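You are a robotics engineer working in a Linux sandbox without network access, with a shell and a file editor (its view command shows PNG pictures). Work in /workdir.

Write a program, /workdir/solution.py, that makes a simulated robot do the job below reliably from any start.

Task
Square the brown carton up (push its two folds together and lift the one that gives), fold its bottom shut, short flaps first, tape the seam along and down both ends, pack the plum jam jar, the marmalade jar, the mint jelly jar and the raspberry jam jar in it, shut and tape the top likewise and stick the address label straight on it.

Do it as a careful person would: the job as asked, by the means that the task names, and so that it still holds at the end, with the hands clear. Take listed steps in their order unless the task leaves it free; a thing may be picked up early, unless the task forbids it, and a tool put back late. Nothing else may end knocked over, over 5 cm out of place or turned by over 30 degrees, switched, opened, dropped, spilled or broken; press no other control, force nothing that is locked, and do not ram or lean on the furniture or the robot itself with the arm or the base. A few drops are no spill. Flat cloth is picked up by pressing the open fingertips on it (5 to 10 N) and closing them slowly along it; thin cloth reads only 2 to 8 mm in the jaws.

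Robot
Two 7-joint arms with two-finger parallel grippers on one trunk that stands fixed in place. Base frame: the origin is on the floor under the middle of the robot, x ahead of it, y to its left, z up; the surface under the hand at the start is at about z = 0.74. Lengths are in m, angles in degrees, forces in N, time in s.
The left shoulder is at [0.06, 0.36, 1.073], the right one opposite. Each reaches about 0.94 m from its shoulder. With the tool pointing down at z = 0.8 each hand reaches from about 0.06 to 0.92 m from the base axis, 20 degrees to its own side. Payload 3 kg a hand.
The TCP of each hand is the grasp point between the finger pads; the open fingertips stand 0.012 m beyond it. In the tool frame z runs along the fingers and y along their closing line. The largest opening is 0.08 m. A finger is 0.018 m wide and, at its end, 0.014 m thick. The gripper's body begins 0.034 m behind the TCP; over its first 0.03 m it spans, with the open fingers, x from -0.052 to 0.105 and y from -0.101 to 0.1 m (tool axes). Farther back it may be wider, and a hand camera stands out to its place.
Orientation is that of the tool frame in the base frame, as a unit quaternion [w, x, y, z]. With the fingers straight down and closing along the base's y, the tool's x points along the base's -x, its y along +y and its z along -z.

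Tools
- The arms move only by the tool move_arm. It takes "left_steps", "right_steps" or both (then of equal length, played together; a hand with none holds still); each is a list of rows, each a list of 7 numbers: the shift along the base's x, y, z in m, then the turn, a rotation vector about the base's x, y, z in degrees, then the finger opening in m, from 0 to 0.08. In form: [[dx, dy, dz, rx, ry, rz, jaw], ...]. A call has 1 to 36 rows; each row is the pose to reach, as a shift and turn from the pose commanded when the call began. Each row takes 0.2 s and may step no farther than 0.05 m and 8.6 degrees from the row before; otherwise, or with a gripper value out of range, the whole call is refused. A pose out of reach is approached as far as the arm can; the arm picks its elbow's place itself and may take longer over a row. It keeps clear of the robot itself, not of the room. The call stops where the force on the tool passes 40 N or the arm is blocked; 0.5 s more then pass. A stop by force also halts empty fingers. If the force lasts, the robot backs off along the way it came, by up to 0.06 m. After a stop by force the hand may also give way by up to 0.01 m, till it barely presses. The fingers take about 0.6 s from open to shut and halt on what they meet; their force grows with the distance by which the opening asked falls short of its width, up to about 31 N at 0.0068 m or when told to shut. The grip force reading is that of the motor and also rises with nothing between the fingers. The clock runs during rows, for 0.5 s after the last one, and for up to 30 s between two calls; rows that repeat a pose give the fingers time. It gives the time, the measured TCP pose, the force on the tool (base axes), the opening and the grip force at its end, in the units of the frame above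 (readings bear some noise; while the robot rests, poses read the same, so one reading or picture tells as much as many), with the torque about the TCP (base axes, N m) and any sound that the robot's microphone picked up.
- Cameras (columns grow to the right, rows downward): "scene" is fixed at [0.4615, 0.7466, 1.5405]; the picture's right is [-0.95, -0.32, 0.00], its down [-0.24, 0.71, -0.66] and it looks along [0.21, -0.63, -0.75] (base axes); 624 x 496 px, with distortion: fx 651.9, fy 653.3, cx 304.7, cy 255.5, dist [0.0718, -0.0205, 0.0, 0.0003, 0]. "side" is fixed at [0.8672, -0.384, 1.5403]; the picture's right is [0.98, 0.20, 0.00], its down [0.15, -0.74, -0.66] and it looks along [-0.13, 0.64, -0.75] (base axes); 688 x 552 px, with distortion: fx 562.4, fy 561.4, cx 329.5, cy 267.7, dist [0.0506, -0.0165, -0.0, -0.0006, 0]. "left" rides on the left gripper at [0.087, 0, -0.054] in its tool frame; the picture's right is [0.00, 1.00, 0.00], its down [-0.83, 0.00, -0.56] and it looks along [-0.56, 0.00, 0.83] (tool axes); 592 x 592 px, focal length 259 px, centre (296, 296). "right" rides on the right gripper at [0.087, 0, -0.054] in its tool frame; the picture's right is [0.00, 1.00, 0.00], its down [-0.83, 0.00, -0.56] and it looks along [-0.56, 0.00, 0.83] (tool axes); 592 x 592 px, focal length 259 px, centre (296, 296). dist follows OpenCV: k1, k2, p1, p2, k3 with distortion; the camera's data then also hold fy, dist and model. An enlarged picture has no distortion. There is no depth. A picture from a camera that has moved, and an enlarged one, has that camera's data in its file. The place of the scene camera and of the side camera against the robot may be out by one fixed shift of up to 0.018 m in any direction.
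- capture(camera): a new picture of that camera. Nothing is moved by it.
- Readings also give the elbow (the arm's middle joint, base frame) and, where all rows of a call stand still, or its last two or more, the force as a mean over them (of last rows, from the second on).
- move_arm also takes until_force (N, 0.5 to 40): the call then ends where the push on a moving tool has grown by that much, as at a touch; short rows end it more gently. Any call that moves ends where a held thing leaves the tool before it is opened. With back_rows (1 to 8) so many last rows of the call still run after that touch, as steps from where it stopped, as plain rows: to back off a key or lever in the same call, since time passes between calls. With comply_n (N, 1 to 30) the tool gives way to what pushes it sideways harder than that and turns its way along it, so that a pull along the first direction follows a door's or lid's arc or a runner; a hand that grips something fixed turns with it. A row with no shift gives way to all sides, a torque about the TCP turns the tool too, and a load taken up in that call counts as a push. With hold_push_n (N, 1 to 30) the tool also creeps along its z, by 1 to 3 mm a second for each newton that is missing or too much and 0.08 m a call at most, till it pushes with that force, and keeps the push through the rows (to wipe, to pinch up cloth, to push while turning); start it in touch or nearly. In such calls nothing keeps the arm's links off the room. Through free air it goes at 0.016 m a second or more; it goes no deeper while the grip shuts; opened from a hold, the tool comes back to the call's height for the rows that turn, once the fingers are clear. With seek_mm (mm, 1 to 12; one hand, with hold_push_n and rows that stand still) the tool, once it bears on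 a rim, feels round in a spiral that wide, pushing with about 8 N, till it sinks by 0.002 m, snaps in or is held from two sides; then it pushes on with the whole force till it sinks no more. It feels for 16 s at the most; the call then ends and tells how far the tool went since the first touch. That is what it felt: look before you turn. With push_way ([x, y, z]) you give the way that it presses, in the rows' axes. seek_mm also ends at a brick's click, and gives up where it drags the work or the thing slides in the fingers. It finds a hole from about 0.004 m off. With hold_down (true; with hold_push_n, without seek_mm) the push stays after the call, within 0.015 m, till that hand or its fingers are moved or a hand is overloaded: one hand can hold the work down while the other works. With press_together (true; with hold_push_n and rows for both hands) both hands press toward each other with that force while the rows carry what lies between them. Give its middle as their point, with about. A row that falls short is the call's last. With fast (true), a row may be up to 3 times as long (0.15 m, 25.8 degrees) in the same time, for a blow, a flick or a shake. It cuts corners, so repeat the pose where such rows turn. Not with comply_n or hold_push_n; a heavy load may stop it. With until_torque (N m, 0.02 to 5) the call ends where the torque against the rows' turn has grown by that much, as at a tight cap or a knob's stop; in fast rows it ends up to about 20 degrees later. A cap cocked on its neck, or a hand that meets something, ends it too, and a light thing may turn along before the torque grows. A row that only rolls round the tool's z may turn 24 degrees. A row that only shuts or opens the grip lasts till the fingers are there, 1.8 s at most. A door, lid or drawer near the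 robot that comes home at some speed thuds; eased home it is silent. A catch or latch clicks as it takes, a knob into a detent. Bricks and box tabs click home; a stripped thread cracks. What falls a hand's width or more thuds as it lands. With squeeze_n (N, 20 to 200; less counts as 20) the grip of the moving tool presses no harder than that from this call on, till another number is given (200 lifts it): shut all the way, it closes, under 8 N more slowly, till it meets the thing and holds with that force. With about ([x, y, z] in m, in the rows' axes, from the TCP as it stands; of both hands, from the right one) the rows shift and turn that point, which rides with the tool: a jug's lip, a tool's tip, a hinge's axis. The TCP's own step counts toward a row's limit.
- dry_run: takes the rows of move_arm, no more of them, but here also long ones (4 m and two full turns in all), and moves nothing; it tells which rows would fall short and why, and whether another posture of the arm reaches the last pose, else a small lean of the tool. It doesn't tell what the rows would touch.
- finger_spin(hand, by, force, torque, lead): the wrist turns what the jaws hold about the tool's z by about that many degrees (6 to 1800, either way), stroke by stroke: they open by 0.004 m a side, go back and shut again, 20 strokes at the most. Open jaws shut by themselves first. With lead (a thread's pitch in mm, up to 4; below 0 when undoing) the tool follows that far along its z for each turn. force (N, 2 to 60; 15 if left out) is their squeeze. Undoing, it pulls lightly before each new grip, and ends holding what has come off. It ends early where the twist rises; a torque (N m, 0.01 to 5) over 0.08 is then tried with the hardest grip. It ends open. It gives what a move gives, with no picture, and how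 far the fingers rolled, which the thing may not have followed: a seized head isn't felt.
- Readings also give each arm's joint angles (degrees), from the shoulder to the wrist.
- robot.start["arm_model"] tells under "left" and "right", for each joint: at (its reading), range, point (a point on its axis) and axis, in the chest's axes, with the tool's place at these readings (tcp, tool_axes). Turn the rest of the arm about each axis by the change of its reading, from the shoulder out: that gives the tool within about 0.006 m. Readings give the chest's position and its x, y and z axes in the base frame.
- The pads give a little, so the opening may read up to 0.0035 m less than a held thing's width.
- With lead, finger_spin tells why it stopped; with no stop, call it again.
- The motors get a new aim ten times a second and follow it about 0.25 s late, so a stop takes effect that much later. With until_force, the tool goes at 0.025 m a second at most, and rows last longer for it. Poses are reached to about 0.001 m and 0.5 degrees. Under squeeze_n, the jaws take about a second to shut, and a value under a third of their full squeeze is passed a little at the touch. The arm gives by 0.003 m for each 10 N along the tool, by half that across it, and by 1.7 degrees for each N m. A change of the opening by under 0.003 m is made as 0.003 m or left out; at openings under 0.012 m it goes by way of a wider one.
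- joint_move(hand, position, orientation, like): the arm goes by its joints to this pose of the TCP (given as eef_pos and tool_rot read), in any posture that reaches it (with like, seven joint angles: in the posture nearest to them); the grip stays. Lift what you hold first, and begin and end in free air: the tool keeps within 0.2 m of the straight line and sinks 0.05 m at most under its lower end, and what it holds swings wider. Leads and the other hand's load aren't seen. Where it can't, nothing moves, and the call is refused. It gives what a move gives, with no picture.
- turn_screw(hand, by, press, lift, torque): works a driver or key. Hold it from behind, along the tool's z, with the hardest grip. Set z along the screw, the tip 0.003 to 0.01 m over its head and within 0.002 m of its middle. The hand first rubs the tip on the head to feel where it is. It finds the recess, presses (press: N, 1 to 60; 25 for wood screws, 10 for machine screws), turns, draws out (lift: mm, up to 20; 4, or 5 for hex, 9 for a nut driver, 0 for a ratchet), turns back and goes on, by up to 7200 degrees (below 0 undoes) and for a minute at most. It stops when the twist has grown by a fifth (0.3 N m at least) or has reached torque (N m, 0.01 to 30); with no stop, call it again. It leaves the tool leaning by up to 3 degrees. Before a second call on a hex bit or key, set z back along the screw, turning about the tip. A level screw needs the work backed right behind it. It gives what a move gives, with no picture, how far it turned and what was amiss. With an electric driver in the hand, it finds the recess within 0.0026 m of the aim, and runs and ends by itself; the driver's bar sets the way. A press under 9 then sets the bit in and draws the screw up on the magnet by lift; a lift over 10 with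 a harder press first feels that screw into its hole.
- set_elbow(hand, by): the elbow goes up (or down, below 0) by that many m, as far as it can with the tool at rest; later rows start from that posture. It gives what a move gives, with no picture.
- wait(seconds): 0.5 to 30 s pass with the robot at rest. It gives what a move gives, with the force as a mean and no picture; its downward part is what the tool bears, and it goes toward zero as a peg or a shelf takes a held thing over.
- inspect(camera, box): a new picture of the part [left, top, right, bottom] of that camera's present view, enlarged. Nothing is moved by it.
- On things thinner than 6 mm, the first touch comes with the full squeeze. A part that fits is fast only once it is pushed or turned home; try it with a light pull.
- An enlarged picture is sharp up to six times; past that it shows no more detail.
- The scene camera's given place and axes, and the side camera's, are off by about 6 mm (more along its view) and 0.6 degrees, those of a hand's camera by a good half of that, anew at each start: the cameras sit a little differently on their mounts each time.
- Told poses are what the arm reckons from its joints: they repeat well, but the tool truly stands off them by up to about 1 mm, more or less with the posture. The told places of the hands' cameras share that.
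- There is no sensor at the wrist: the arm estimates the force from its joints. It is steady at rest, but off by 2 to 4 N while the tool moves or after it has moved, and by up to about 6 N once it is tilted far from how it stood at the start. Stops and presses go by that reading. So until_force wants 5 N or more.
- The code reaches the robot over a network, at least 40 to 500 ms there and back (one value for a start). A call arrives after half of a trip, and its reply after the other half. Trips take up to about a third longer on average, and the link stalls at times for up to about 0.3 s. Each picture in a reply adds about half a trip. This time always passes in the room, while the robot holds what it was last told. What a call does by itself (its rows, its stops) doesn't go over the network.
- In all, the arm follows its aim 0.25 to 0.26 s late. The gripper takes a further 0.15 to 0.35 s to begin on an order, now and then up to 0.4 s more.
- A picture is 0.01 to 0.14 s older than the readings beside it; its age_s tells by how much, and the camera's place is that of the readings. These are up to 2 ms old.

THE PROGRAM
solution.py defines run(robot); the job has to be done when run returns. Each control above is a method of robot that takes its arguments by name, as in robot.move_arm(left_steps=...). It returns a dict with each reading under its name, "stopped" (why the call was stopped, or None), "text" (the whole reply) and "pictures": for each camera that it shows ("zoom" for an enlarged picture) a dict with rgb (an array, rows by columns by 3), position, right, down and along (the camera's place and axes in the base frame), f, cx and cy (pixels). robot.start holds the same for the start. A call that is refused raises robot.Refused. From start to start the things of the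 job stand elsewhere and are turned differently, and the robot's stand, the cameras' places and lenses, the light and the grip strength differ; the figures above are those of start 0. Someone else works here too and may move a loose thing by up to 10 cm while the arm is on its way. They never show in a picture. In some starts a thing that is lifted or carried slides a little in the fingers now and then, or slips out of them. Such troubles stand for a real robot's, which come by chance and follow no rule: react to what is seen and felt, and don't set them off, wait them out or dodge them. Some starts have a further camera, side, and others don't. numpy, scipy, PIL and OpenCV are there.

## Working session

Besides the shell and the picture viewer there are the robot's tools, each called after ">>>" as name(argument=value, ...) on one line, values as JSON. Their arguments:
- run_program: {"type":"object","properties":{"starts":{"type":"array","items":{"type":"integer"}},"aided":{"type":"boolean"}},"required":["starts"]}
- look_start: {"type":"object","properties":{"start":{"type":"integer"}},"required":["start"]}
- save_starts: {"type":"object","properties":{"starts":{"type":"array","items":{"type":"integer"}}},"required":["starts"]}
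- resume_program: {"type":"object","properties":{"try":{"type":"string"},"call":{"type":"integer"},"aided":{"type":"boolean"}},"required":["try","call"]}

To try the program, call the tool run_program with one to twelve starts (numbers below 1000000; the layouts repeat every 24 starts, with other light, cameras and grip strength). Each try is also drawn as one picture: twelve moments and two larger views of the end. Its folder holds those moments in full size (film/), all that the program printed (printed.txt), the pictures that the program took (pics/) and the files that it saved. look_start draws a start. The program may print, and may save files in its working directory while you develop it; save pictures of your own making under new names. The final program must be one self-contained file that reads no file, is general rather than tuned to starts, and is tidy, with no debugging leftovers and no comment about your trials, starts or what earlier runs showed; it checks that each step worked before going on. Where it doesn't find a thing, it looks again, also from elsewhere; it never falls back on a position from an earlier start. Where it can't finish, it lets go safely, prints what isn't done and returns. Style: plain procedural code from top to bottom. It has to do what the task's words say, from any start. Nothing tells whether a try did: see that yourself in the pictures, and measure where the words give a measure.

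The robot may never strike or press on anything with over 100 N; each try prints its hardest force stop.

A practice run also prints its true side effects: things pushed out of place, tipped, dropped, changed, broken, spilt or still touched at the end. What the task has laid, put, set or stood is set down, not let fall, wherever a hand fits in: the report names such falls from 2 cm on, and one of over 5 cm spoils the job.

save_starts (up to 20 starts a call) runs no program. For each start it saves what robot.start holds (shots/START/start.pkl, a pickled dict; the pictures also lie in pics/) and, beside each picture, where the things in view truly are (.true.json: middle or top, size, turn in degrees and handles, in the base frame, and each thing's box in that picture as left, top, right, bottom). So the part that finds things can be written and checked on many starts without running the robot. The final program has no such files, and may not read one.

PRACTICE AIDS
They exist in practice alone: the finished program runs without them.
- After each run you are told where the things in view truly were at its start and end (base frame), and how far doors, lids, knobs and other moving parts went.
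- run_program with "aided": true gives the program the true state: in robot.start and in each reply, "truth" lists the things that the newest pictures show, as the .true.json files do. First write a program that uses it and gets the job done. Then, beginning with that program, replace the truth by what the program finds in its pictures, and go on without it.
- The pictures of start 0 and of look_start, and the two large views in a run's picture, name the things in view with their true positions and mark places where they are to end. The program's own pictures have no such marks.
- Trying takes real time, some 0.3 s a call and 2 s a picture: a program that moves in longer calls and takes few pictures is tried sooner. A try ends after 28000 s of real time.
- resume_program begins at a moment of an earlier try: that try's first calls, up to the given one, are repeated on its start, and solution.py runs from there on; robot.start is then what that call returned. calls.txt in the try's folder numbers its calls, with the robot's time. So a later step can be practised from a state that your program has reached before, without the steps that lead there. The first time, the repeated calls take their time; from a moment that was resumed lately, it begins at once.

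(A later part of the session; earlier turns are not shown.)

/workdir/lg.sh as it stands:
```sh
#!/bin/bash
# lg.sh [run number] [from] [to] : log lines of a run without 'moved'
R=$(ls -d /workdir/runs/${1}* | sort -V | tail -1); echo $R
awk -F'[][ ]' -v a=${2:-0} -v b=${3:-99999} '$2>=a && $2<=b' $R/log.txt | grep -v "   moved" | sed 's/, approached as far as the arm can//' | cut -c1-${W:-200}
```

>>> run_program(starts=[18,0,2], aided=true)

```text
start 18: the program ran to its end; ended at 352 s after 168 calls; force stops 0; side effects: none; picture: runs/067_start18/film.png
truly, at the start (base frame, m): brown carton middle [0.74, 0.12, 0.742], turned -90.0 degrees; plum jam jar middle [0.615, 0.32, 0.773], turned -100.0 degrees; brown carton inside top [0.698, 0.12, 0.813], turned -90.0 degrees; marmalade jar middle [0.615, 0.405, 0.773], turned -88.0 degrees; mint jelly jar middle [0.7, 0.32, 0.773], turned -76.0 degrees; raspberry jam jar middle [0.7, 0.405, 0.773], turned -64.0 degrees; address label middle [0.808, 0.37, 0.815], turned -90.0 degrees; brown carton back bottom flap middle [0.656, -0.02, 0.751], turned to 0.0 degrees (shut 90.0, open 0.0); brown carton right bottom flap middle [0.66, -0.05, 0.744], turned to -0.0 degrees (shut 90.0, open 0.0); brown carton front bottom flap middle [0.656, 0.12, 0.742], turned to 0.0 degrees (shut 90.0, open 0.0); brown carton left bottom flap middle [0.66, 0.15, 0.748], turned to 0.0 degrees (shut 90.0, open 0.0); brown carton back wall middle [0.74, -0.02, 0.751], turned to 178.0 degrees (shut 90.0, open 0.0); brown carton right wall middle [0.74, -0.05, 0.744], turned to 2.0 degrees (shut 90.0, open 0.0); brown carton left wall middle [0.74, 0.15, 0.748], turned to 2.0 degrees (shut 90.0, open 0.0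); brown carton back top flap middle [0.824, -0.02, 0.751], turned to 0.0 degrees (shut 90.0, open 0.0); brown carton right top flap middle [0.82, -0.05, 0.744], turned to -0.0 degrees (shut 90.0, open 0.0)
truly, at the end (base frame, m): brown carton middle [0.662, 0.125, 0.859], turned 176.0 degrees; plum jam jar middle [0.615, 0.32, 0.773], turned -100.0 degrees; brown carton inside top [0.657, 0.054, 0.901], turned 176.0 degrees; marmalade jar middle [0.615, 0.405, 0.773], turned -88.0 degrees; mint jelly jar middle [0.7, 0.32, 0.773], turned -76.0 degrees; raspberry jam jar middle [0.7, 0.405, 0.773], turned -64.0 degrees; address label middle [0.808, 0.37, 0.815], turned -90.0 degrees; brown carton front bottom flap middle [0.66, 0.097, 0.929], turned to 52.8 degrees (shut 90.0, open 0.0); brown carton back bottom flap middle [0.659, 0.006, 0.933], turned to 44.2 degrees (shut 90.0, open 0.0); brown carton right bottom flap middle [0.593, 0.059, 0.904], turned to 88.6 degrees (shut 90.0, open 0.0); brown carton left bottom flap middle [0.725, 0.047, 0.904], turned to 88.3 degrees (shut 90.0, open 0.0); brown carton back wall middle [0.657, -0.019, 0.859], turned to 87.8 degrees (shut 90.0, open 0.0); brown carton right wall middle [0.558, 0.06, 0.859], turned to 92.2 degrees (shut 90.0, open 0.0); brown carton left wall middle [0.761, 0.046, 0.859], turned to 92.2 degrees (shut 90.0, open 0.0); brown carton front top flap middle [0.662, 0.124, 0.775], turned to 1.3 degrees (shut 90.0, open 0.0); red tape gun middle [0.745, -0.285, 0.769], turned 10.0 degrees
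truly, parts that move: brown carton back bottom flap turns from 90 (shut) to 0 (open) degrees: 0 at the start, -88.7 to 90.3 on the way, 44.2 at the end; brown carton right bottom flap turns from 90 (shut) to 0 (open) degrees: -0 at the start, -0.6 to 111.5 on the way, 88.6 at the end; brown carton front bottom flap turns from 90 (shut) to 0 (open) degrees: 0 at the start, -89.9 to 90.4 on the way, 52.8 at the end; brown carton left bottom flap turns from 90 (shut) to 0 (open) degrees: 0 at the start, 0 to 113 on the way, 88.3 at the end; brown carton back wall turns from 90 (shut) to 0 (open) degrees: 178 at the start, 46.5 to 178 on the way, 87.8 at the end; brown carton right wall turns from 90 (shut) to 0 (open) degrees: 2 at the start, 2 to 133.5 on the way, 92.2 at the end; brown carton left wall turns from 90 (shut) to 0 (open) degrees: 2 at the start, 2 to 133.5 on the way, 92.2 at the end; brown carton back top flap turns from 90 (shut) to 0 (open) degrees: 0 at the start, -0.3 to 2.6 on the way, 0.1 at the end
Stopped while taping the bottom: the tape does not hold the flaps. Not done: taping the bottom, turning the carton over, packing the jars, folding the top shut, taping the top, sticking the label on
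[168 352s] END

start 0: the program ran to its end; ended at 358 s after 156 calls; force stops 0; side effects: none; picture: runs/067_start0/film.png
truly, at the start (base frame, m): brown carton middle [0.713, 0.109, 0.742], turned -85.0 degrees; plum jam jar middle [0.622, 0.318, 0.773], turned -85.0 degrees; brown carton inside top [0.671, 0.106, 0.813], turned -85.0 degrees; marmalade jar middle [0.598, 0.4, 0.773], turned -72.0 degrees; mint jelly jar middle [0.708, 0.29, 0.773], turned -81.0 degrees; raspberry jam jar middle [0.717, 0.438, 0.773], turned -62.0 degrees; address label middle [0.828, 0.37, 0.815], turned -121.0 degrees; brown carton back bottom flap middle [0.642, -0.037, 0.751], turned to 0.0 degrees (shut 90.0, open 0.0); brown carton right bottom flap middle [0.648, -0.067, 0.744], turned to -0.0 degrees (shut 90.0, open 0.0); brown carton back wall middle [0.725, -0.03, 0.751], turned to 178.0 degrees (shut 90.0, open 0.0); brown carton right wall middle [0.728, -0.06, 0.744], turned to 2.0 degrees (shut 90.0, open 0.0); brown carton front bottom flap middle [0.63, 0.102, 0.742], turned to 0.0 degrees (shut 90.0, open 0.0); brown carton left bottom flap middle [0.631, 0.132, 0.748], turned to 0.0 degrees (shut 90.0, open 0.0); brown carton left wall middle [0.711, 0.139, 0.748], turned to 2.0 degrees (shut 90.0, open 0.0); brown carton back top flap middle [0.809, -0.023, 0.751], turned to 0.0 degrees (shut 90.0, open 0.0); brown carton right top flap middle [0.807, -0.053, 0.744], turned to -0.0 degrees (shut 90.0, open 0.0)
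truly, at the end (base frame, m): brown carton middle [0.648, 0.125, 0.859], turned 179.0 degrees; plum jam jar middle [0.622, 0.318, 0.773], turned -85.0 degrees; brown carton inside top [0.647, 0.053, 0.901], turned 179.0 degrees; marmalade jar middle [0.598, 0.4, 0.773], turned -72.0 degrees; mint jelly jar middle [0.708, 0.29, 0.773], turned -81.0 degrees; raspberry jam jar middle [0.717, 0.438, 0.773], turned -62.0 degrees; address label middle [0.828, 0.37, 0.815], turned -121.0 degrees; brown carton front bottom flap middle [0.648, 0.097, 0.929], turned to 52.0 degrees (shut 90.0, open 0.0); brown carton back bottom flap middle [0.646, 0.008, 0.93], turned to 50.3 degrees (shut 90.0, open 0.0); brown carton right bottom flap middle [0.581, 0.054, 0.905], turned to 87.0 degrees (shut 90.0, open 0.0); brown carton left bottom flap middle [0.713, 0.052, 0.905], turned to 86.8 degrees (shut 90.0, open 0.0); brown carton back wall middle [0.646, -0.019, 0.859], turned to 90.0 degrees (shut 90.0, open 0.0); brown carton right wall middle [0.545, 0.055, 0.859], turned to 90.0 degrees (shut 90.0, open 0.0); brown carton left wall middle [0.749, 0.051, 0.859], turned to 90.0 degrees (shut 90.0, open 0.0); brown carton front top flap middle [0.648, 0.124, 0.775], turned to 0.4 degrees (shut 90.0, open 0.0); brown carton back top flap middle [0.646, -0.018, 0.775], turned to 1.1 degrees (shut 90.0, open 0.0)
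truly, parts that move: brown carton back bottom flap turns from 90 (shut) to 0 (open) degrees: 0 at the start, -89.2 to 90.3 on the way, 50.3 at the end; brown carton right bottom flap turns from 90 (shut) to 0 (open) degrees: -0 at the start, -0.4 to 111.7 on the way, 87 at the end; brown carton back wall turns from 90 (shut) to 0 (open) degrees: 178 at the start, 46.4 to 178 on the way, 90 at the end; brown carton right wall turns from 90 (shut) to 0 (open) degrees: 2 at the start, 2 to 133.6 on the way, 90 at the end; brown carton front bottom flap turns from 90 (shut) to 0 (open) degrees: 0 at the start, -88.8 to 90.4 on the way, 52 at the end; brown carton left bottom flap turns from 90 (shut) to 0 (open) degrees: 0 at the start, 0 to 113.3 on the way, 86.8 at the end; brown carton left wall turns from 90 (shut) to 0 (open) degrees: 2 at the start, 2 to 133.6 on the way, 90 at the end; brown carton back top flap turns from 90 (shut) to 0 (open) degrees: 0 at the start, -1.4 to 1.5 on the way, 1.1 at the end
Stopped while taping the bottom: the tape does not hold the flaps. Not done: taping the bottom, turning the carton over, packing the jars, folding the top shut, taping the top, sticking the label on
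[156 357s] END

start 2: the program ran to its end; ended at 517 s after 251 calls; force stops 0; side effects: none; picture: runs/067_start2/film.png
truly, at the start (base frame, m): brown carton middle [0.705, 0.109, 0.742], turned -75.0 degrees; plum jam jar middle [0.6, 0.309, 0.773], turned -86.0 degrees; brown carton inside top [0.665, 0.098, 0.813], turned -75.0 degrees; marmalade jar middle [0.618, 0.404, 0.773], turned -75.0 degrees; mint jelly jar middle [0.69, 0.278, 0.773], turned -77.0 degrees; raspberry jam jar middle [0.706, 0.387, 0.773], turned -81.0 degrees; address label middle [0.806, 0.346, 0.815], turned -90.0 degrees; brown carton back bottom flap middle [0.66, -0.048, 0.751], turned to 0.0 degrees (shut 90.0, open 0.0); brown carton right bottom flap middle [0.671, -0.076, 0.744], turned to -0.0 degrees (shut 90.0, open 0.0); brown carton front bottom flap middle [0.624, 0.087, 0.742], turned to 0.0 degrees (shut 90.0, open 0.0); brown carton left bottom flap middle [0.62, 0.117, 0.748], turned to 0.0 degrees (shut 90.0, open 0.0); brown carton back wall middle [0.741, -0.027, 0.751], turned to 178.0 degrees (shut 90.0, open 0.0); brown carton right wall middle [0.748, -0.056, 0.744], turned to 2.0 degrees (shut 90.0, open 0.0); brown carton left wall middle [0.698, 0.138, 0.748], turned to 2.0 degrees (shut 90.0, open 0.0); brown carton back top flap middle [0.822, -0.006, 0.751], turned to 0.0 degrees (shut 90.0, open 0.0); pressing block middle [0.28, 0.64, 0.758], turned 0.0 degrees
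truly, at the end (base frame, m): brown carton middle [0.649, 0.099, 0.79], turned -11.0 degrees; plum jam jar middle [0.677, -0.012, 0.781], turned -97.0 degrees; brown carton inside top [0.635, 0.029, 0.748], turned -11.0 degrees; marmalade jar middle [0.583, 0.008, 0.781], turned -110.0 degrees; mint jelly jar middle [0.69, 0.275, 0.773], turned -72.0 degrees; raspberry jam jar middle [0.706, 0.387, 0.773], turned -81.0 degrees; address label middle [0.806, 0.346, 0.815], turned -90.0 degrees; brown carton front top flap middle [0.655, 0.126, 0.861], turned to -50.9 degrees (shut 90.0, open 0.0); brown carton left top flap middle [0.508, 0.053, 0.854], turned to -55.4 degrees (shut 90.0, open 0.0); label feeder middle [0.839, 0.346, 0.777], turned -90.0 degrees; brown carton right top flap middle [0.768, 0.003, 0.851], turned to -61.1 degrees (shut 90.0, open 0.0); brown carton left wall middle [0.537, 0.048, 0.79], turned to 88.2 degrees (shut 90.0, open 0.0); brown carton front bottom flap middle [0.642, 0.064, 0.742], turned to 90.2 degrees (shut 90.0, open 0.0); brown carton right wall middle [0.737, 0.008, 0.79], turned to 88.2 degrees (shut 90.0, open 0.0); brown carton back top flap middle [0.62, -0.07, 0.86], turned to -51.4 degrees (shut 90.0, open 0.0); brown carton left bottom flap middle [0.573, 0.042, 0.746], turned to 89.9 degrees (shut 90.0, open 0.0)
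truly, parts that move: brown carton back bottom flap turns from 90 (shut) to 0 (open) degrees: 0 at the start, -89.1 to 90.4 on the way, 90.2 at the end; brown carton right bottom flap turns from 90 (shut) to 0 (open) degrees: -0 at the start, -0.3 to 111.3 on the way, 89.9 at the end; brown carton front bottom flap turns from 90 (shut) to 0 (open) degrees: 0 at the start, -89.3 to 90.3 on the way, 90.2 at the end; brown carton left bottom flap turns from 90 (shut) to 0 (open) degrees: 0 at the start, 0 to 112 on the way, 89.9 at the end; brown carton back wall turns from 90 (shut) to 0 (open) degrees: 178 at the start, 46.1 to 178 on the way, 91.8 at the end; brown carton right wall turns from 90 (shut) to 0 (open) degrees: 2 at the start, 2 to 133.9 on the way, 88.2 at the end; brown carton left wall turns from 90 (shut) to 0 (open) degrees: 2 at the start, 2 to 133.9 on the way, 88.2 at the end; brown carton back top flap turns from 90 (shut) to 0 (open) degrees: 0 at the start, -89.3 to 1.7 on the way, -51.4 at the end
[249] pick_jar:1158 stopped in row 3 (left hand): the held thing left the tool; the commanded pose is now the measured one
Stopped while packing the jars: stopped in row 3 (left hand): the held thing left the tool; the commanded pose is now the measured one. Not done: packing the jars, folding the top shut, taping the top, sticking the label on
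[251 517s] END
```

```bash
cd /workdir; W=200 ./lg.sh 067_start18 | sed -n '/taping the bottom/,$p'; W=200 ./lg.sh 067_start0 | sed -n '/taping the bottom/,$p' | grep -E "roll|lay_tape|FIT|GUN"
```

```text
[124 262s] ===== taping the bottom
[125 262s] lay_tape:1022 r[ 0.652 -0.2    1.1  ] F[-1  1 -1] w0.0797
[126 263s] lay_tape:1022 r[ 0.462 -0.46   1.1  ] F[ 1  1 -1] w0.0797
[127 266s] lay_tape:1023 l[0.599 0.087 1.052] F[ 3 -1  3] w0.0799 q[-65 -57  87 127  74  40 -21]
[128 270s] lay_tape:1024 l[0.6   0.056 1.012] F[3 0 0] w0.0499
[129 270s] lay_tape:1025 l[0.599 0.057 0.924] F[ 5 -1 16] w0.0290
[130 273s] pick_gun:981 r[ 0.707 -0.307  0.919] F[ 0  0 -1] w0.0598
[131 276s] GUN [ 0.775 -0.27  10.047] [33.7 10.2] 10.0
[132 276s] pick_gun:986 r[ 0.702 -0.31   0.769] F[ 0  0 -1] w0.0598
[133 278s] pick_gun:987 r[ 0.702 -0.311  0.769] F[ 1  0 -2] w0.0221
[134 281s] pick_gun:990 r[ 0.701 -0.31   0.799] F[ 1  1 -4] w0.0221
[135 282s] pick_gun:991 r[ 0.701 -0.31   1.019] F[ 0  0 -4] w0.0221
[136 284s] lay_tape:1029 r[0.822 0.036 1.174] F[-2  3 -5] w0.0221
[137 289s] lay_tape:1030 r[0.822 0.037 1.039] F[-2  4 -5] w0.0221
[138 291s] lay_tape:1031 r[0.795 0.038 1.039] F[ 2  2 -7] w0.0221
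[139 292s] lay_tape:1032 r[0.794 0.04  1.095] F[-1  1 -4] w0.0221
[140 294s] lay_tape:1033 r[0.775 0.042 1.103] F[ 0  0 -3] w0.0221
[141 296s] lay_tape:1034 r[0.686 0.049 1.102] F[0 2 1] w0.0221
[142 299s] lay_tape:1036 l[0.658 0.108 0.966] F[3 2 1] w0.0600
[143 303s] lay_tape:1037 l[0.659 0.106 0.924] F[ 1 -1 16] w0.0600
[144 305s] lay_tape:1039 r[0.589 0.058 1.101] F[-3  1 -1] w0.0221
[145 307s] lay_tape:1040 r[0.403 0.074 1.049] F[ 0  6 -6] w0.0221
[146 312s] lay_tape:1041 r[0.413 0.074 1.035] F[-6  3 -4] w0.0221
[147 314s] lay_tape:1042 r[0.413 0.073 0.988] F[-5  3 -5] w0.0221
[148 315s] lay_tape:1044 r[0.433 0.064 1.006] F[-3  1 -6] w0.0221
[149 316s] lay_tape:1044 r[0.444 0.064 1.014] F[-4  1 -7] w0.0221
[150 318s] lay_tape:1044 r[0.456 0.063 1.021] F[-3  2 -8] w0.0221
[151 318s] lay_tape:1044 r[0.434 0.056 1.006] F[-2  3 -6] w0.0223
[152 320s] lay_tape:1044 r[0.445 0.056 1.014] F[-3  3 -6] w0.0223
[153 321s] lay_tape:1044 r[0.456 0.057 1.02 ] F[-4  1 -6] w0.0221
[154 322s] lay_tape:1044 r[0.434 0.071 1.006] F[ 0  1 -6] w0.0223
[155 323s] lay_tape:1046 r[0.407 0.074 1.006] F[ 0  3 -5] w0.0223
[156 324s] lay_tape:1047 r[0.431 0.072 1.156] F[ 0  2 -6] w0.0221 the left forearm leant on something, up to 7 N
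[157 327s] lay_tape:1048 l[0.659 0.254 1.118] F[ 2 -2  1] w0.0600
[158 329s] put_gun_back:998 r[ 0.703 -0.309  0.791] F[ 0  2 -2] w0.0221
[159 335s] put_gun_back:999 r[ 0.702 -0.311  0.77 ] F[-1  0 -3] w0.0221
[160 336s] put_gun_back:1000 r[ 0.702 -0.31   0.769] F[ 0  0 -2] w0.0600
[161 338s] put_gun_back:1002 r[ 0.702 -0.311  0.969] F[ 1  0 -2] w0.0600
[162 340s] side_views:599 l[0.658 0.256 1.118] F[ 4 -1  2] w0.0600 r[ 0.702 -0.31   1.1  ] F[-1  0 -2] w0.0600
[163 341s] side_views:599 l[0.652 0.255 1.118] F[ 2 -3  1] w0.0600 r[ 0.652 -0.31   1.1  ] F[1 1 0] w0.0600
[164 342s] side_views:600 l[0.654 0.242 1.1  ] F[2 0 2] w0.0600 q[ -2   8   9 106  18  66 -91]
[165 347s] side_views:600 l[0.653 0.241 1.1  ] F[ 2 -2  1] w0.0799 r[ 0.654 -0.139  1.1  ] F[ 1  1 -1] w0.0799
[167 350s] FIT standing [0.66  0.053] [-4. 92. 90. 89. 54. 46.] 0.96 T[0.662 0.125 0.859] y176.0 t90 in[0.657, 0.054, 0.901] bbf=44 btf=0 bw=88 fbf=53 ftf=1 lbf=88 lw=92 rbf=89 rw=92
[168 350s] let_go:1287 l[0.652 0.242 1.1  ] F[ 2 -1  1] w0.0799 r[ 0.652 -0.2    1.1  ] F[ 1  1 -2] w0.0799
[168 352s] END
[118 270s] lay_tape:1022 r[ 0.643 -0.2    1.101] F[ 2 -1 -2] w0.0795
[119 272s] lay_tape:1022 r[ 0.456 -0.461  1.1  ] F[ 0 -1 -2] w0.0795
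[120 275s] lay_tape:1023 l[0.589 0.086 1.053] F[-1  1  0] w0.0799 q[121  12 -94 134 -16  16  43]
[121 280s] lay_tape:1024 l[0.589 0.056 1.011] F[-2  1  0] w0.0500
[122 281s] lay_tape:1025 l[0.589 0.054 0.923] F[-3  2 16] w0.0289
[124 287s] GUN [ 0.836 -0.31  -9.726] [33.6 10.7] -10.0
[129 295s] lay_tape:1029 r[0.813 0.048 1.175] F[ 1 -1 -5] w0.0218
[130 300s] lay_tape:1030 r[0.812 0.049 1.04 ] F[ 2  1 -7] w0.0218
[131 302s] lay_tape:1031 r[0.786 0.049 1.039] F[ 6  1 -7] w0.0218
[132 304s] lay_tape:1032 r[0.784 0.05  1.095] F[ 3  0 -4] w0.0222
[133 306s] lay_tape:1033 r[0.766 0.051 1.103] F[ 2  2 -2] w0.0218
[134 308s] lay_tape:1034 r[0.677 0.053 1.103] F[3 1 0] w0.0218
[135 310s] lay_tape:1036 l[0.645 0.111 0.966] F[-1  5  2] w0.0599
[136 315s] lay_tape:1037 l[0.645 0.108 0.923] F[-3  2 17] w0.0592
[137 317s] lay_tape:1039 r[0.582 0.054 1.105] F[9 1 3] w0.0289
[138 320s] lay_tape:1040 r[0.392 0.062 1.05 ] F[ 1  1 -7] w0.0222 heard: rip
[139 324s] lay_tape:1041 r[0.403 0.061 1.036] F[-3  1 -5] w0.0222
[140 326s] lay_tape:1042 r[0.402 0.061 0.989] F[-1  1 -7] w0.0222
[141 328s] lay_tape:1044 r[0.423 0.053 1.006] F[-1  2 -6] w0.0222
[142 329s] lay_tape:1044 r[0.434 0.053 1.014] F[-2  1 -6] w0.0222 heard: snap
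[143 330s] lay_tape:1046 r[0.406 0.061 1.014] F[ 2  1 -7] w0.0222
[144 331s] lay_tape:1047 r[0.42  0.06  1.155] F[ 2  2 -7] w0.0222
[145 334s] lay_tape:1048 l[0.645 0.258 1.117] F[0 0 1] w0.0599
[155 356s] FIT standing [0.647 0.053] [-1. 90. 90. 89. 54. 51.] 0.95 T[0.648 0.125 0.859] y179.0 t90 in[0.647, 0.053, 0.901] bbf=50 btf=1 bw=90 fbf=52 ftf=0 lbf=87 lw=90 rbf=87 rw=90
```

```bash
cd /workdir; for s in 18 0 2; do grep -E "FIT|CAL|=====" runs/067_start$s/log.txt | cut -c1-210; done; W=200 ./lg.sh 067_start2 | sed -n '/taping the bottom/,/turning/p' | grep -E "roll|lay_tape|FIT|GUN";  W=200 ./lg.sh 055 | sed -n '/taping the bottom/,/turning/p' | grep -E "roll|lay_tape|FIT|GUN"
```

```text
[0 0s] ===== finding the things
[8 10s] FIT lying [0.742 0.122] [-1.  4.  4. -6. -2.  8.] 0.58 T[0.74  0.12  0.742] y-90.0 t0 in[0.698, 0.12, 0.813] bbf=0 bw=178 fbf=0 lbf=0 lw=2 rbf=-0 rw=2
[12 13s] FIT lying [0.743 0.123] [-1.  5.  1. -4.  1.  7.] 0.51 T[0.74  0.12  0.742] y-90.0 t0 in[0.698, 0.12, 0.813] bbf=0 bw=178 fbf=0 lbf=0 lw=2 rbf=-0 rw=2
[16 15s] FIT lying [0.742 0.123] [-1.  4.  2. -4.  1. 10.] 0.63 T[0.74  0.12  0.742] y-90.0 t0 in[0.698, 0.12, 0.813] bbf=0 lbf=0 rbf=-0
[25 34s] FIT lying [0.609 0.055] [-2. -0.  9. -1. 12.  3.] 0.62 T[0.609 0.051 0.742] y-92.0 t0 in[0.567, 0.053, 0.813] bbf=0 btf=0 bw=178 lbf=0 ltf=0 lw=2 rbf=-0 rtf=-0 rw=2
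[32 44s] FIT lying [0.609 0.054] [-1. -0. 10. -0.  9.  5.] 0.69 T[0.609 0.051 0.742] y-92.0 t0 in[0.567, 0.053, 0.813] bbf=0 btf=0 bw=178 lbf=0 ltf=0 lw=2 rbf=-0 rtf=-0 rw=2
[41 54s] CAL {'left': array([-0.004,  0.001, -0.003, -0.132, -0.196,  0.094]), 'right': array([-0.003, -0.004,  0.   ,  0.098,  0.145, -0.001])} 0.74 0.5420000000000001
[41 54s] ===== squaring the carton up
[46 60s] FIT lying [0.61  0.051] [-2.  4.  3. -2.  4.  1.] 0.9 T[0.609 0.051 0.742] y-92.0 t0 in[0.567, 0.053, 0.813] btf=0 bw=178 lbf=0 ltf=0 lw=2 rbf=-0 rtf=-0 rw=2
[61 100s] FIT lying [0.61 0.05] [-2. 36.  3.  2.  2.  2.] 0.93 T[0.609 0.05  0.742] y-92.0 t0 in[0.567, 0.051, 0.813] bbf=0 btf=0 bw=145 lbf=0 ltf=0 lw=35 rbf=-0 rtf=-0 rw=35
[78 154s] FIT standing [0.653 0.05 ] [-3. 83.  1.  1. -2. -0.] 0.93 T[0.665 0.121 0.859] y177.0 t90 in[0.661, 0.05, 0.901] bbf=0 btf=0 bw=97 fbf=0 ftf=1 lbf=0 lw=83 rbf=-1 rw=83
[78 154s] ===== folding the bottom shut
[87 173s] FIT standing [0.653 0.051] [ -3.  83.   0.   0. -52. -51.] 0.94 T[0.664 0.121 0.859] y177.0 t90 in[0.661, 0.05, 0.901] bbf=-51 btf=0 bw=97 fbf=-52 ftf=1 lbf=0 lw=83 rbf=-1 rw=83
[98 196s] FIT standing [0.652 0.048] [ -3.  87.  62.   1. -51. -51.] 0.96 T[0.659 0.119 0.859] y177.0 t90 in[0.655, 0.047, 0.901] bbf=-51 btf=2 bw=93 fbf=-52 ftf=0 lbf=66 lw=87 rbf=-1 rw=87
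[109 222s] FIT standing [0.652 0.048] [ -5.  87.  61.  61. -51. -50.] 0.95 T[0.661 0.12  0.859] y175.0 t90 in[0.655, 0.048, 0.901] bbf=-51 btf=1 bw=93 fbf=-52 ftf=1 lbf=66 lw=87 rbf=66 rw=87
[124 262s] FIT standing [0.654 0.052] [-5. 88. 84. 73. 53. 53.] 0.86 T[0.662 0.123 0.859] y175.0 t90 in[0.656, 0.052, 0.901] bbf=53 btf=2 bw=93 fbf=52 ftf=0 lbf=89 lw=87 rbf=89 rw=87
[124 262s] ===== taping the bottom
[167 350s] FIT standing [0.66  0.053] [-4. 92. 90. 89. 54. 46.] 0.96 T[0.662 0.125 0.859] y176.0 t90 in[0.657, 0.054, 0.901] bbf=44 btf=0 bw=88 fbf=53 ftf=1 lbf=88 lw=92 rbf=89 rw=92
[0 0s] ===== finding the things
[8 10s] FIT lying [0.711 0.109] [ 5.  2.  2. -1. -2.  0.] 0.9 T[0.713 0.109 0.742] y-85.0 t0 in[0.671, 0.106, 0.813] bbf=0 bw=178 fbf=0 lbf=0 ltf=0 lw=2 rbf=-0 rw=2
[17 33s] FIT lying [0.606 0.024] [-0.  2.  3. -4. -1.  0.] 0.89 T[0.609 0.025 0.742] y-90.0 t0 in[0.566, 0.025, 0.813] bbf=0 btf=0 bw=178 lbf=0 ltf=0 lw=2 rbf=-0 rtf=-0 rw=2
[24 42s] FIT lying [0.606 0.024] [-0.  2.  4. -3. -2.  1.] 0.88 T[0.609 0.025 0.742] y-90.0 t0 in[0.566, 0.025, 0.813] bbf=0 btf=0 bw=178 lbf=0 ltf=0 lw=2 rbf=-0 rtf=-0 rw=2
[33 54s] CAL {'left': array([-0.002,  0.   ,  0.003, -0.026,  0.375,  0.375]), 'right': array([-0.003,  0.003,  0.002,  0.079,  0.136, -0.174])} 0.7402 0.5360000000000001
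[33 54s] ===== squaring the carton up
[38 60s] FIT lying [0.608 0.024] [-0.  4.  1. -2.  3.  1.] 0.93 T[0.609 0.025 0.742] y-90.0 t0 in[0.566, 0.025, 0.813] bbf=0 btf=0 bw=178 lbf=0 ltf=0 lw=2 rbf=-0 rtf=-0 rw=2
[53 102s] FIT lying [0.609 0.023] [-0. 35.  2.  4.  4. -2.] 0.95 T[0.609 0.022 0.742] y-90.0 t0 in[0.567, 0.023, 0.813] bbf=0 btf=0 bw=146 lbf=0 ltf=0 lw=34 rbf=-0 rtf=-0 rw=34
[71 158s] FIT standing [0.648 0.049] [-2. 83.  1.  1. -2.  0.] 0.93 T[0.659 0.12  0.859] y177.0 t90 in[0.656, 0.048, 0.901] bbf=0 btf=0 bw=97 fbf=0 ftf=1 lbf=0 lw=83 rbf=-0 rw=83
[71 158s] ===== folding the bottom shut
[80 179s] FIT standing [0.647 0.049] [ -2.  83.   0.   1. -51. -51.] 0.96 T[0.659 0.12  0.859] y178.0 t90 in[0.656, 0.048, 0.901] bbf=-52 btf=-0 bw=98 fbf=-51 ftf=1 lbf=0 lw=82 rbf=-0 rw=82
[91 204s] FIT standing [0.643 0.049] [ -2.  89.  62.   1. -51. -51.] 0.95 T[0.647 0.12  0.859] y178.0 t90 in[0.644, 0.048, 0.901] bbf=-51 btf=1 bw=91 fbf=-51 ftf=0 lbf=67 lw=89 rbf=-0 rw=89
[102 229s] FIT standing [0.644 0.051] [ -1.  89.  63.  65. -51. -51.] 0.98 T[0.647 0.122 0.859] y179.0 t90 in[0.645, 0.05, 0.901] bbf=-51 btf=1 bw=91 fbf=-51 ftf=1 lbf=67 lw=89 rbf=66 rw=89
[117 270s] FIT standing [0.643 0.054] [-2. 89. 72. 85. 53. 53.] 0.95 T[0.646 0.126 0.859] y178.0 t90 in[0.644, 0.054, 0.901] bbf=52 btf=0 bw=91 fbf=52 ftf=0 lbf=88 lw=89 rbf=88 rw=89
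[117 270s] ===== taping the bottom
[155 356s] FIT standing [0.647 0.053] [-1. 90. 90. 89. 54. 51.] 0.95 T[0.648 0.125 0.859] y179.0 t90 in[0.647, 0.053, 0.901] bbf=50 btf=1 bw=90 fbf=52 ftf=0 lbf=87 lw=90 rbf=87 rw=90
[0 0s] ===== finding the things
[8 10s] FIT lying [0.704 0.108] [14.  5.  2. -2.  3.  1.] 0.73 T[0.705 0.109 0.742] y-75.0 t0 in[0.665, 0.098, 0.813] bbf=0 bw=178 ftf=0 lbf=0 ltf=0 lw=2 rbf=-0 rw=2
[17 29s] FIT lying [0.608 0.011] [-0.  5.  1. -4.  0.  4.] 0.76 T[0.609 0.013 0.742] y-90.0 t0 in[0.567, 0.013, 0.813] bbf=0 btf=0 bw=178 lbf=0 ltf=0 lw=2 rbf=-0 rtf=-0 rw=2
[24 38s] FIT lying [0.608 0.011] [-0.  5.  1. -5.  0.  6.] 0.76 T[0.609 0.013 0.742] y-90.0 t0 in[0.567, 0.013, 0.813] bbf=0 btf=0 bw=178 lbf=0 ltf=0 lw=2 rbf=-0 rtf=-0 rw=2
[33 48s] CAL {'left': array([ 0.   , -0.001, -0.001,  0.108, -0.237,  0.131]), 'right': array([-0.001, -0.001,  0.004,  0.209, -0.179, -0.008])} 0.7403 0.5380000000000001
[33 48s] ===== squaring the carton up
[38 54s] FIT lying [0.608 0.013] [ 0.  3.  1. -3.  2.  1.] 0.96 T[0.609 0.013 0.742] y-90.0 t0 in[0.567, 0.013, 0.813] bbf=0 btf=0 bw=178 lbf=0 ltf=0 lw=2 rbf=-0 rtf=-0 rw=2
[53 94s] FIT lying [0.609 0.012] [ 0. 35.  1. -0. -1.  2.] 0.97 T[0.61  0.012 0.742] y-90.0 t0 in[0.568, 0.012, 0.813] bbf=0 btf=0 bw=146 lbf=0 ltf=0 lw=34 rbf=-0 rtf=-0 rw=34
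[71 148s] FIT standing [0.648 0.037] [-4. 83. -0.  1. -3. -1.] 0.96 T[0.661 0.108 0.859] y176.0 t90 in[0.656, 0.036, 0.901] bbf=0 btf=1 bw=96 fbf=0 ftf=-0 lbf=0 lw=84 rbf=0 rw=84
[71 148s] ===== folding the bottom shut
[80 168s] FIT standing [0.647 0.038] [ -3.  84.  -0.   1. -51. -51.] 0.94 T[0.659 0.108 0.859] y176.0 t90 in[0.655, 0.037, 0.901] bbf=-51 btf=0 bw=96 fbf=-52 ftf=-0 lbf=0 lw=84 rbf=0 rw=84
[91 192s] FIT standing [0.645 0.035] [ -4.  87.  61.   1. -51. -51.] 0.95 T[0.655 0.105 0.859] y176.0 t90 in[0.649, 0.034, 0.901] bbf=-51 btf=1 bw=93 fbf=-51 ftf=-0 lbf=66 lw=87 rbf=0 rw=87
[102 215s] FIT standing [0.645 0.036] [ -4.  88.  61.  61. -51. -51.] 0.97 T[0.653 0.107 0.859] y176.0 t90 in[0.648, 0.036, 0.901] bbf=-51 btf=1 bw=92 fbf=-51 ftf=1 lbf=66 lw=88 rbf=65 rw=88
[117 253s] FIT standing [0.645 0.042] [-4. 88. 73. 76. 53. 53.] 0.94 T[0.653 0.113 0.859] y176.0 t90 in[0.648, 0.042, 0.901] bbf=52 btf=0 bw=92 fbf=52 ftf=1 lbf=88 lw=88 rbf=88 rw=88
[117 253s] ===== taping the bottom
[155 334s] FIT standing [0.646 0.042] [-4. 88. 82. 83. 81. 80.] 0.88 T[0.654 0.113 0.859] y176.0 t90 in[0.65, 0.042, 0.901] bbf=90 btf=0 bw=92 fbf=90 ftf=1 lbf=90 lw=88 rbf=90 rw=88
[155 334s] ===== turning the carton over
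[168 363s] FIT on end [0.648 0.029] [-4. 92. -0. -1.  0. -0.] 0.92 T[0.654 0.1   0.844] y-94.0 t92 in[0.691, 0.025, 0.842] bbf=90 btf=1 bw=92 fbf=90 ftf=1 lbf=90 rbf=90 rtf=-0 rw=88
[179 387s] FIT standing [0.636 0.03 ] [-10.  91.  -0.   2.   0.   1.] 0.94 T[0.648 0.1   0.79 ] y-10.0 t90 in[0.636, 0.029, 0.748] bbf=90 btf=-0 bw=92 fbf=90 ftf=1 ltf=0 lw=88 rtf=-0 rw=88
[179 387s] ===== packing the jars
[188 405s] FIT standing [0.637 0.031] [-10.  92.   1.   1. -50. -51.] 0.95 T[0.648 0.101 0.79 ] y-10.0 t90 in[0.636, 0.03, 0.748] bbf=90 btf=-52 bw=92 fbf=90 ftf=-51 ltf=0 lw=88 rtf=-0 rw=88
[204 442s] FIT standing [0.636 0.029] [-12.  92. -59. -55. -50. -51.] 0.97 T[0.649 0.099 0.79 ] y-11.0 t90 in[0.635, 0.029, 0.748] bbf=90 btf=-51 bw=92 fbf=90 ftf=-51 ltf=-55 lw=88 rtf=-61 rw=88
[222 470s] FIT standing [0.636 0.029] [-12.  92. -58. -55. -49. -51.] 0.97 T[0.649 0.099 0.79 ] y-11.0 t90 in[0.635, 0.029, 0.748] bbf=90 btf=-51 bw=92 fbf=90 ftf=-51 ltf=-55 lw=88 rtf=-61 rw=88
[240 500s] FIT standing [0.636 0.029] [-11.  92. -58. -55. -50. -51.] 0.96 T[0.649 0.099 0.79 ] y-11.0 t90 in[0.635, 0.029, 0.748] bbf=90 btf=-51 bw=92 fbf=90 ftf=-51 ltf=-55 lw=88 rtf=-61 rw=88
[118 253s] lay_tape:1022 r[ 0.644 -0.2    1.1  ] F[-2  0  0] w0.0800
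[119 255s] lay_tape:1022 r[ 0.458 -0.46   1.1  ] F[ 1  1 -2] w0.0800
[120 258s] lay_tape:1023 l[0.59  0.076 1.052] F[-2  0 -1] w0.0800 q[118  15 -89 133  -2  15  30]
[121 262s] lay_tape:1024 l[0.59  0.046 1.012] F[ 0  1 -1] w0.0500
[122 263s] lay_tape:1025 l[0.59  0.045 0.924] F[-1 -1 14] w0.0293
[124 268s] GUN [ 0.798 -0.32  -1.762] [30.9  9.6] -2.0
[129 276s] lay_tape:1029 r[0.814 0.028 1.174] F[ 0  6 -6] w0.0220
[130 282s] lay_tape:1030 r[0.813 0.03  1.038] F[-2  3 -5] w0.0220
[131 284s] lay_tape:1031 r[0.787 0.031 1.039] F[ 6  4 -6] w0.0221
[132 286s] lay_tape:1032 r[0.786 0.03  1.094] F[ 3  5 -6] w0.0221 heard: rip
[133 288s] lay_tape:1033 r[0.766 0.033 1.112] F[ 2  5 11] w0.0220 heard: rip
[134 290s] lay_tape:1034 r[0.679 0.04  1.112] F[ 4  4 14] w0.0220 heard: rip, rip
[135 292s] lay_tape:1036 l[0.648 0.096 0.966] F[ 0  1 -2] w0.0599
[136 297s] lay_tape:1037 l[0.648 0.095 0.924] F[-4 -1 12] w0.0598
[137 299s] lay_tape:1039 r[0.581 0.048 1.111] F[ 2  4 18] w0.0220 heard: rip, rip
[138 301s] lay_tape:1040 r[0.394 0.06  1.049] F[-1  4 -4] w0.0224
[139 306s] lay_tape:1041 r[0.403 0.06  1.035] F[-7  5 -3] w0.0224 heard: rip
[140 307s] lay_tape:1042 r[0.403 0.061 0.989] F[-8  6 -3] w0.0224 heard: rip
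[141 309s] lay_tape:1044 r[0.423 0.051 1.005] F[-4  4 -7] w0.0225
[142 310s] lay_tape:1044 r[0.434 0.051 1.013] F[-8  4 -6] w0.0225 heard: snap
[143 311s] lay_tape:1046 r[0.408 0.06  1.014] F[ 2  4 -4] w0.0225
[144 312s] lay_tape:1047 r[0.421 0.058 1.155] F[-3  5 -6] w0.0221
[145 315s] lay_tape:1048 l[0.648 0.246 1.119] F[-1  1 -2] w0.0599
[155 334s] FIT standing [0.646 0.042] [-4. 88. 82. 83. 81. 80.] 0.88 T[0.654 0.113 0.859] y176.0 t90 in[0.65, 0.042, 0.901] bbf=90 btf=0 bw=92 fbf=90 ftf=1 lbf=90 lw=88 rbf=90 rw=88
[110 254s] lay_tape:1013 r[ 0.645 -0.2    1.1  ] F[-2  0  1] w0.0796
[111 256s] lay_tape:1013 r[ 0.456 -0.461  1.1  ] F[-1  1 -1] w0.0796
[112 259s] lay_tape:1014 l[0.593 0.085 1.052] F[-1  1 -1] w0.0796 q[118  14 -90 134  -5  14  31]
[113 263s] lay_tape:1015 l[0.592 0.056 1.012] F[ 0 -1  1] w0.0497
[114 265s] lay_tape:1016 l[0.592 0.055 0.924] F[-1  1 16] w0.0292
[116 270s] GUN [ 0.774 -0.27  10.205] [32.3 10.2] 10.0
[121 277s] lay_tape:1020 r[0.814 0.034 1.175] F[-3  1 -4] w0.0220
[122 283s] lay_tape:1021 r[0.815 0.034 1.039] F[ 0  0 -5] w0.0220
[123 284s] lay_tape:1022 r[0.788 0.035 1.04 ] F[ 6  1 -5] w0.0220
[124 286s] lay_tape:1023 r[0.788 0.035 1.095] F[ 6  0 -4] w0.0221 heard: rip
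[125 288s] lay_tape:1024 r[0.768 0.039 1.109] F[1 0 9] w0.0220 heard: rip
[126 290s] lay_tape:1025 r[0.68  0.047 1.11 ] F[ 1  0 12] w0.0220 heard: rip, rip
[127 292s] lay_tape:1027 l[0.651 0.105 0.965] F[0 1 0] w0.0596
[128 297s] lay_tape:1028 l[0.651 0.104 0.924] F[-3  0 13] w0.0592
[129 299s] lay_tape:1030 r[0.583 0.057 1.109] F[ 2  0 15] w0.0220 heard: rip, rip
[130 301s] lay_tape:1031 r[0.396 0.073 1.049] F[ 0  0 -4] w0.0221 heard: rip
[131 306s] lay_tape:1032 r[0.405 0.072 1.036] F[-7  0 -3] w0.0221
[132 308s] lay_tape:1033 r[0.405 0.072 0.981] F[-8  1 -3] w0.0223 heard: rip
[133 310s] lay_tape:1035 r[0.428 0.07  1.001] F[-7  1 -5] w0.0223
[134 311s] lay_tape:1035 r[0.435 0.07  1.007] F[-10   1  -1] w0.0223
[135 312s] lay_tape:1035 r[0.442 0.07  1.013] F[-12   2   1] w0.0223
[136 313s] lay_tape:1035 r[0.45  0.07  1.019] F[-14   1   2] w0.0223
[137 314s] lay_tape:1035 r[0.458 0.069 1.024] F[-17   2   8] w0.0227
[138 315s] lay_tape:1035 r[0.467 0.069 1.029] F[-17   1   9] w0.0229
[139 316s] lay_tape:1037 r[0.446 0.068 1.024] F[ 0  0 -5] w0.0220
[140 317s] lay_tape:1038 r[0.423 0.071 1.136] F[-1  1 -3] w0.0220 heard: snap
[141 319s] lay_tape:1039 l[0.65  0.255 1.119] F[ 1  0 -1] w0.0596
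[149 336s] FIT standing [0.653 0.051] [ -3.  87.  82.  83. 128. 127.] 0.87 T[0.659 0.124 0.859] y177.0 t90 in[0.656, 0.052, 0.901] bbf=90 btf=0 bw=93 fbf=90 ftf=1 lbf=90 lw=87 rbf=90 rw=87
```

```bash
cd /workdir; ls runs/067_start18/pics | wc -l; ls runs/067_start18/pics | tail -30; nproc; sed -n 135,145p runs/067_start18/calls.txt | cut -c1-200
```

```text
78
075_left.json
075_left.png
076_right.json
076_right.png
098_left.json
098_left.png
099_right.json
099_right.png
108_left.json
108_left.png
109_right.json
109_right.png
121_left.json
121_left.png
122_right.json
122_right.png
134_left.json
134_left.png
135_right.json
135_right.png
152_left.json
152_left.png
153_right.json
153_right.png
161_right.json
161_right.png
200_left.json
200_left.png
201_right.json
201_right.png
2
135 283.6 s move_arm
136 289.1 s move_arm
137 290.7 s move_arm
138 292.3 s move_arm
139 294.3 s move_arm
140 296.5 s move_arm
141 298.9 s move_arm
142 302.8 s move_arm
143 304.6 s move_arm
144 307.2 s move_arm
145 311.9 s move_arm
```

```bash
cd /workdir; for s in 18 0 2; do sed -n '/taping the bottom/,/FIT/p' runs/067_start$s/log.txt | grep -E "moved red|lay_tape|pick_gun" | sed 's/.*-> /        /' | cut -c1-120 | sed -n 5,36p; echo; done
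```

```text
[129 270s] lay_tape:1025 l[0.599 0.057 0.924] F[ 5 -1 16] w0.0290
[130 273s] pick_gun:981 r[ 0.707 -0.307  0.919] F[ 0  0 -1] w0.0598
[132 276s] pick_gun:986 r[ 0.702 -0.31   0.769] F[ 0  0 -1] w0.0598
[133 278s] pick_gun:987 r[ 0.702 -0.311  0.769] F[ 1  0 -2] w0.0221
        [0.744, -0.285, 0.799] 10.0 0
[134 281s] pick_gun:990 r[ 0.701 -0.31   0.799] F[ 1  1 -4] w0.0221
        [0.741, -0.286, 1.002] 10.0 20
[135 282s] pick_gun:991 r[ 0.701 -0.31   1.019] F[ 0  0 -4] w0.0221
        [0.84, 0.052, 1.131] 86.0 109
[136 284s] lay_tape:1029 r[0.822 0.036 1.174] F[-2  3 -5] w0.0221
        [0.841, 0.052, 0.996] 85.0 109
[137 289s] lay_tape:1030 r[0.822 0.037 1.039] F[-2  4 -5] w0.0221
        [0.816, 0.053, 0.996] 78.0 109
[138 291s] lay_tape:1031 r[0.795 0.038 1.039] F[ 2  2 -7] w0.0221
        [0.814, 0.055, 1.052] 82.0 109
[139 292s] lay_tape:1032 r[0.794 0.04  1.095] F[-1  1 -4] w0.0221
        [0.794, 0.057, 1.059] 86.0 109
[140 294s] lay_tape:1033 r[0.775 0.042 1.103] F[ 0  0 -3] w0.0221
        [0.705, 0.065, 1.059] 86.0 110
[141 296s] lay_tape:1034 r[0.686 0.049 1.102] F[0 2 1] w0.0221
[142 299s] lay_tape:1036 l[0.658 0.108 0.966] F[3 2 1] w0.0600
[143 303s] lay_tape:1037 l[0.659 0.106 0.924] F[ 1 -1 16] w0.0600
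        [0.605, 0.06, 1.057] 115.0 94
[144 305s] lay_tape:1039 r[0.589 0.058 1.101] F[-3  1 -1] w0.0221
        [0.449, 0.074, 1.036] -1.0 92
[145 307s] lay_tape:1040 r[0.403 0.074 1.049] F[ 0  6 -6] w0.0221
        [0.459, 0.074, 1.022] -1.0 92
[146 312s] lay_tape:1041 r[0.413 0.074 1.035] F[-6  3 -4] w0.0221
        [0.459, 0.072, 0.976] -1.0 92
[147 314s] lay_tape:1042 r[0.413 0.073 0.988] F[-5  3 -5] w0.0221
        [0.477, 0.067, 0.987] 3.0 92
[148 315s] lay_tape:1044 r[0.433 0.064 1.006] F[-3  1 -6] w0.0221

[122 281s] lay_tape:1025 l[0.589 0.054 0.923] F[-3  2 16] w0.0289
[123 284s] pick_gun:981 r[ 0.75  -0.32   0.919] F[ 1  0 -2] w0.0596
[125 287s] pick_gun:986 r[ 0.752 -0.323  0.77 ] F[ 0 -1 -2] w0.0596
[126 289s] pick_gun:987 r[ 0.753 -0.323  0.77 ] F[ 1 -1 -2] w0.0218
        [0.802, -0.314, 0.799] -10.0 0
[127 291s] pick_gun:990 r[ 0.753 -0.323  0.8  ] F[ 0 -1 -6] w0.0218
        [0.798, -0.313, 1.001] -10.0 20
[128 293s] pick_gun:991 r[ 0.753 -0.323  1.018] F[-1 -1 -6] w0.0218
        [0.831, 0.065, 1.131] 87.0 109
[129 295s] lay_tape:1029 r[0.813 0.048 1.175] F[ 1 -1 -5] w0.0218
        [0.83, 0.067, 0.996] 87.0 109
[130 300s] lay_tape:1030 r[0.812 0.049 1.04 ] F[ 2  1 -7] w0.0218
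        [0.805, 0.066, 0.996] 82.0 109
[131 302s] lay_tape:1031 r[0.786 0.049 1.039] F[ 6  1 -7] w0.0218
        [0.803, 0.067, 1.052] 85.0 109
[132 304s] lay_tape:1032 r[0.784 0.05  1.095] F[ 3  0 -4] w0.0222
        [0.784, 0.068, 1.059] 88.0 110
[133 306s] lay_tape:1033 r[0.766 0.051 1.103] F[ 2  2 -2] w0.0218
        [0.695, 0.071, 1.059] 88.0 110
[134 308s] lay_tape:1034 r[0.677 0.053 1.103] F[3 1 0] w0.0218
[135 310s] lay_tape:1036 l[0.645 0.111 0.966] F[-1  5  2] w0.0599
[136 315s] lay_tape:1037 l[0.645 0.108 0.923] F[-3  2 17] w0.0592
        [0.614, 0.058, 1.071] 10.0 95
[137 317s] lay_tape:1039 r[0.582 0.054 1.105] F[9 1 3] w0.0289
        [0.437, 0.064, 1.039] 2.0 92
[138 320s] lay_tape:1040 r[0.392 0.062 1.05 ] F[ 1  1 -7] w0.0222 heard: rip
        [0.447, 0.064, 1.025] 2.0 92
[139 324s] lay_tape:1041 r[0.403 0.061 1.036] F[-3  1 -5] w0.0222
        [0.447, 0.064, 0.977] 2.0 92
[140 326s] lay_tape:1042 r[0.402 0.061 0.989] F[-1  1 -7] w0.0222
        [0.465, 0.058, 0.989] 6.0 92
[141 328s] lay_tape:1044 r[0.423 0.053 1.006] F[-1  2 -6] w0.0222

[122 263s] lay_tape:1025 l[0.59  0.045 0.924] F[-1 -1 14] w0.0293
[123 266s] pick_gun:981 r[ 0.722 -0.342  0.919] F[-3 -2 -1] w0.0600
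[125 268s] pick_gun:986 r[ 0.718 -0.345  0.77 ] F[-2  0 -1] w0.0600
[126 270s] pick_gun:987 r[ 0.718 -0.345  0.769] F[ 2 -2 -1] w0.0220
        [0.767, -0.329, 0.799] -2.0 0
[127 272s] pick_gun:990 r[ 0.717 -0.345  0.8  ] F[-1  1 -6] w0.0220
        [0.767, -0.329, 1.018] -2.0 0
[128 273s] pick_gun:991 r[ 0.717 -0.345  1.019] F[-1  1 -5] w0.0220
        [0.831, 0.028, 1.125] 42.0 90
[129 276s] lay_tape:1029 r[0.814 0.028 1.174] F[ 0  6 -6] w0.0220
        [0.83, 0.029, 0.99] 40.0 90
[130 282s] lay_tape:1030 r[0.813 0.03  1.038] F[-2  3 -5] w0.0220
        [0.806, 0.03, 0.991] 1.0 90
[131 284s] lay_tape:1031 r[0.787 0.031 1.039] F[ 6  4 -6] w0.0221
        [0.806, 0.029, 1.045] -6.0 90
[132 286s] lay_tape:1032 r[0.786 0.03  1.094] F[ 3  5 -6] w0.0221 heard: rip
        [0.783, 0.033, 1.062] 18.0 90
[133 288s] lay_tape:1033 r[0.766 0.033 1.112] F[ 2  5 11] w0.0220 heard: rip
        [0.696, 0.04, 1.062] 25.0 90
[134 290s] lay_tape:1034 r[0.679 0.04  1.112] F[ 4  4 14] w0.0220 heard: rip, rip
[135 292s] lay_tape:1036 l[0.648 0.096 0.966] F[ 0  1 -2] w0.0599
[136 297s] lay_tape:1037 l[0.648 0.095 0.924] F[-4 -1 12] w0.0598
        [0.599, 0.047, 1.062] -13.0 90
[137 299s] lay_tape:1039 r[0.581 0.048 1.111] F[ 2  4 18] w0.0220 heard: rip, rip
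        [0.443, 0.057, 1.033] -5.0 90
[138 301s] lay_tape:1040 r[0.394 0.06  1.049] F[-1  4 -4] w0.0224
        [0.452, 0.057, 1.018] -5.0 90
[139 306s] lay_tape:1041 r[0.403 0.06  1.035] F[-7  5 -3] w0.0224 heard: rip
        [0.452, 0.057, 0.972] -5.0 90
[140 307s] lay_tape:1042 r[0.403 0.061 0.989] F[-8  6 -3] w0.0224 heard: rip
        [0.47, 0.051, 0.981] -1.0 90
[141 309s] lay_tape:1044 r[0.423 0.051 1.005] F[-4  4 -7] w0.0225
```

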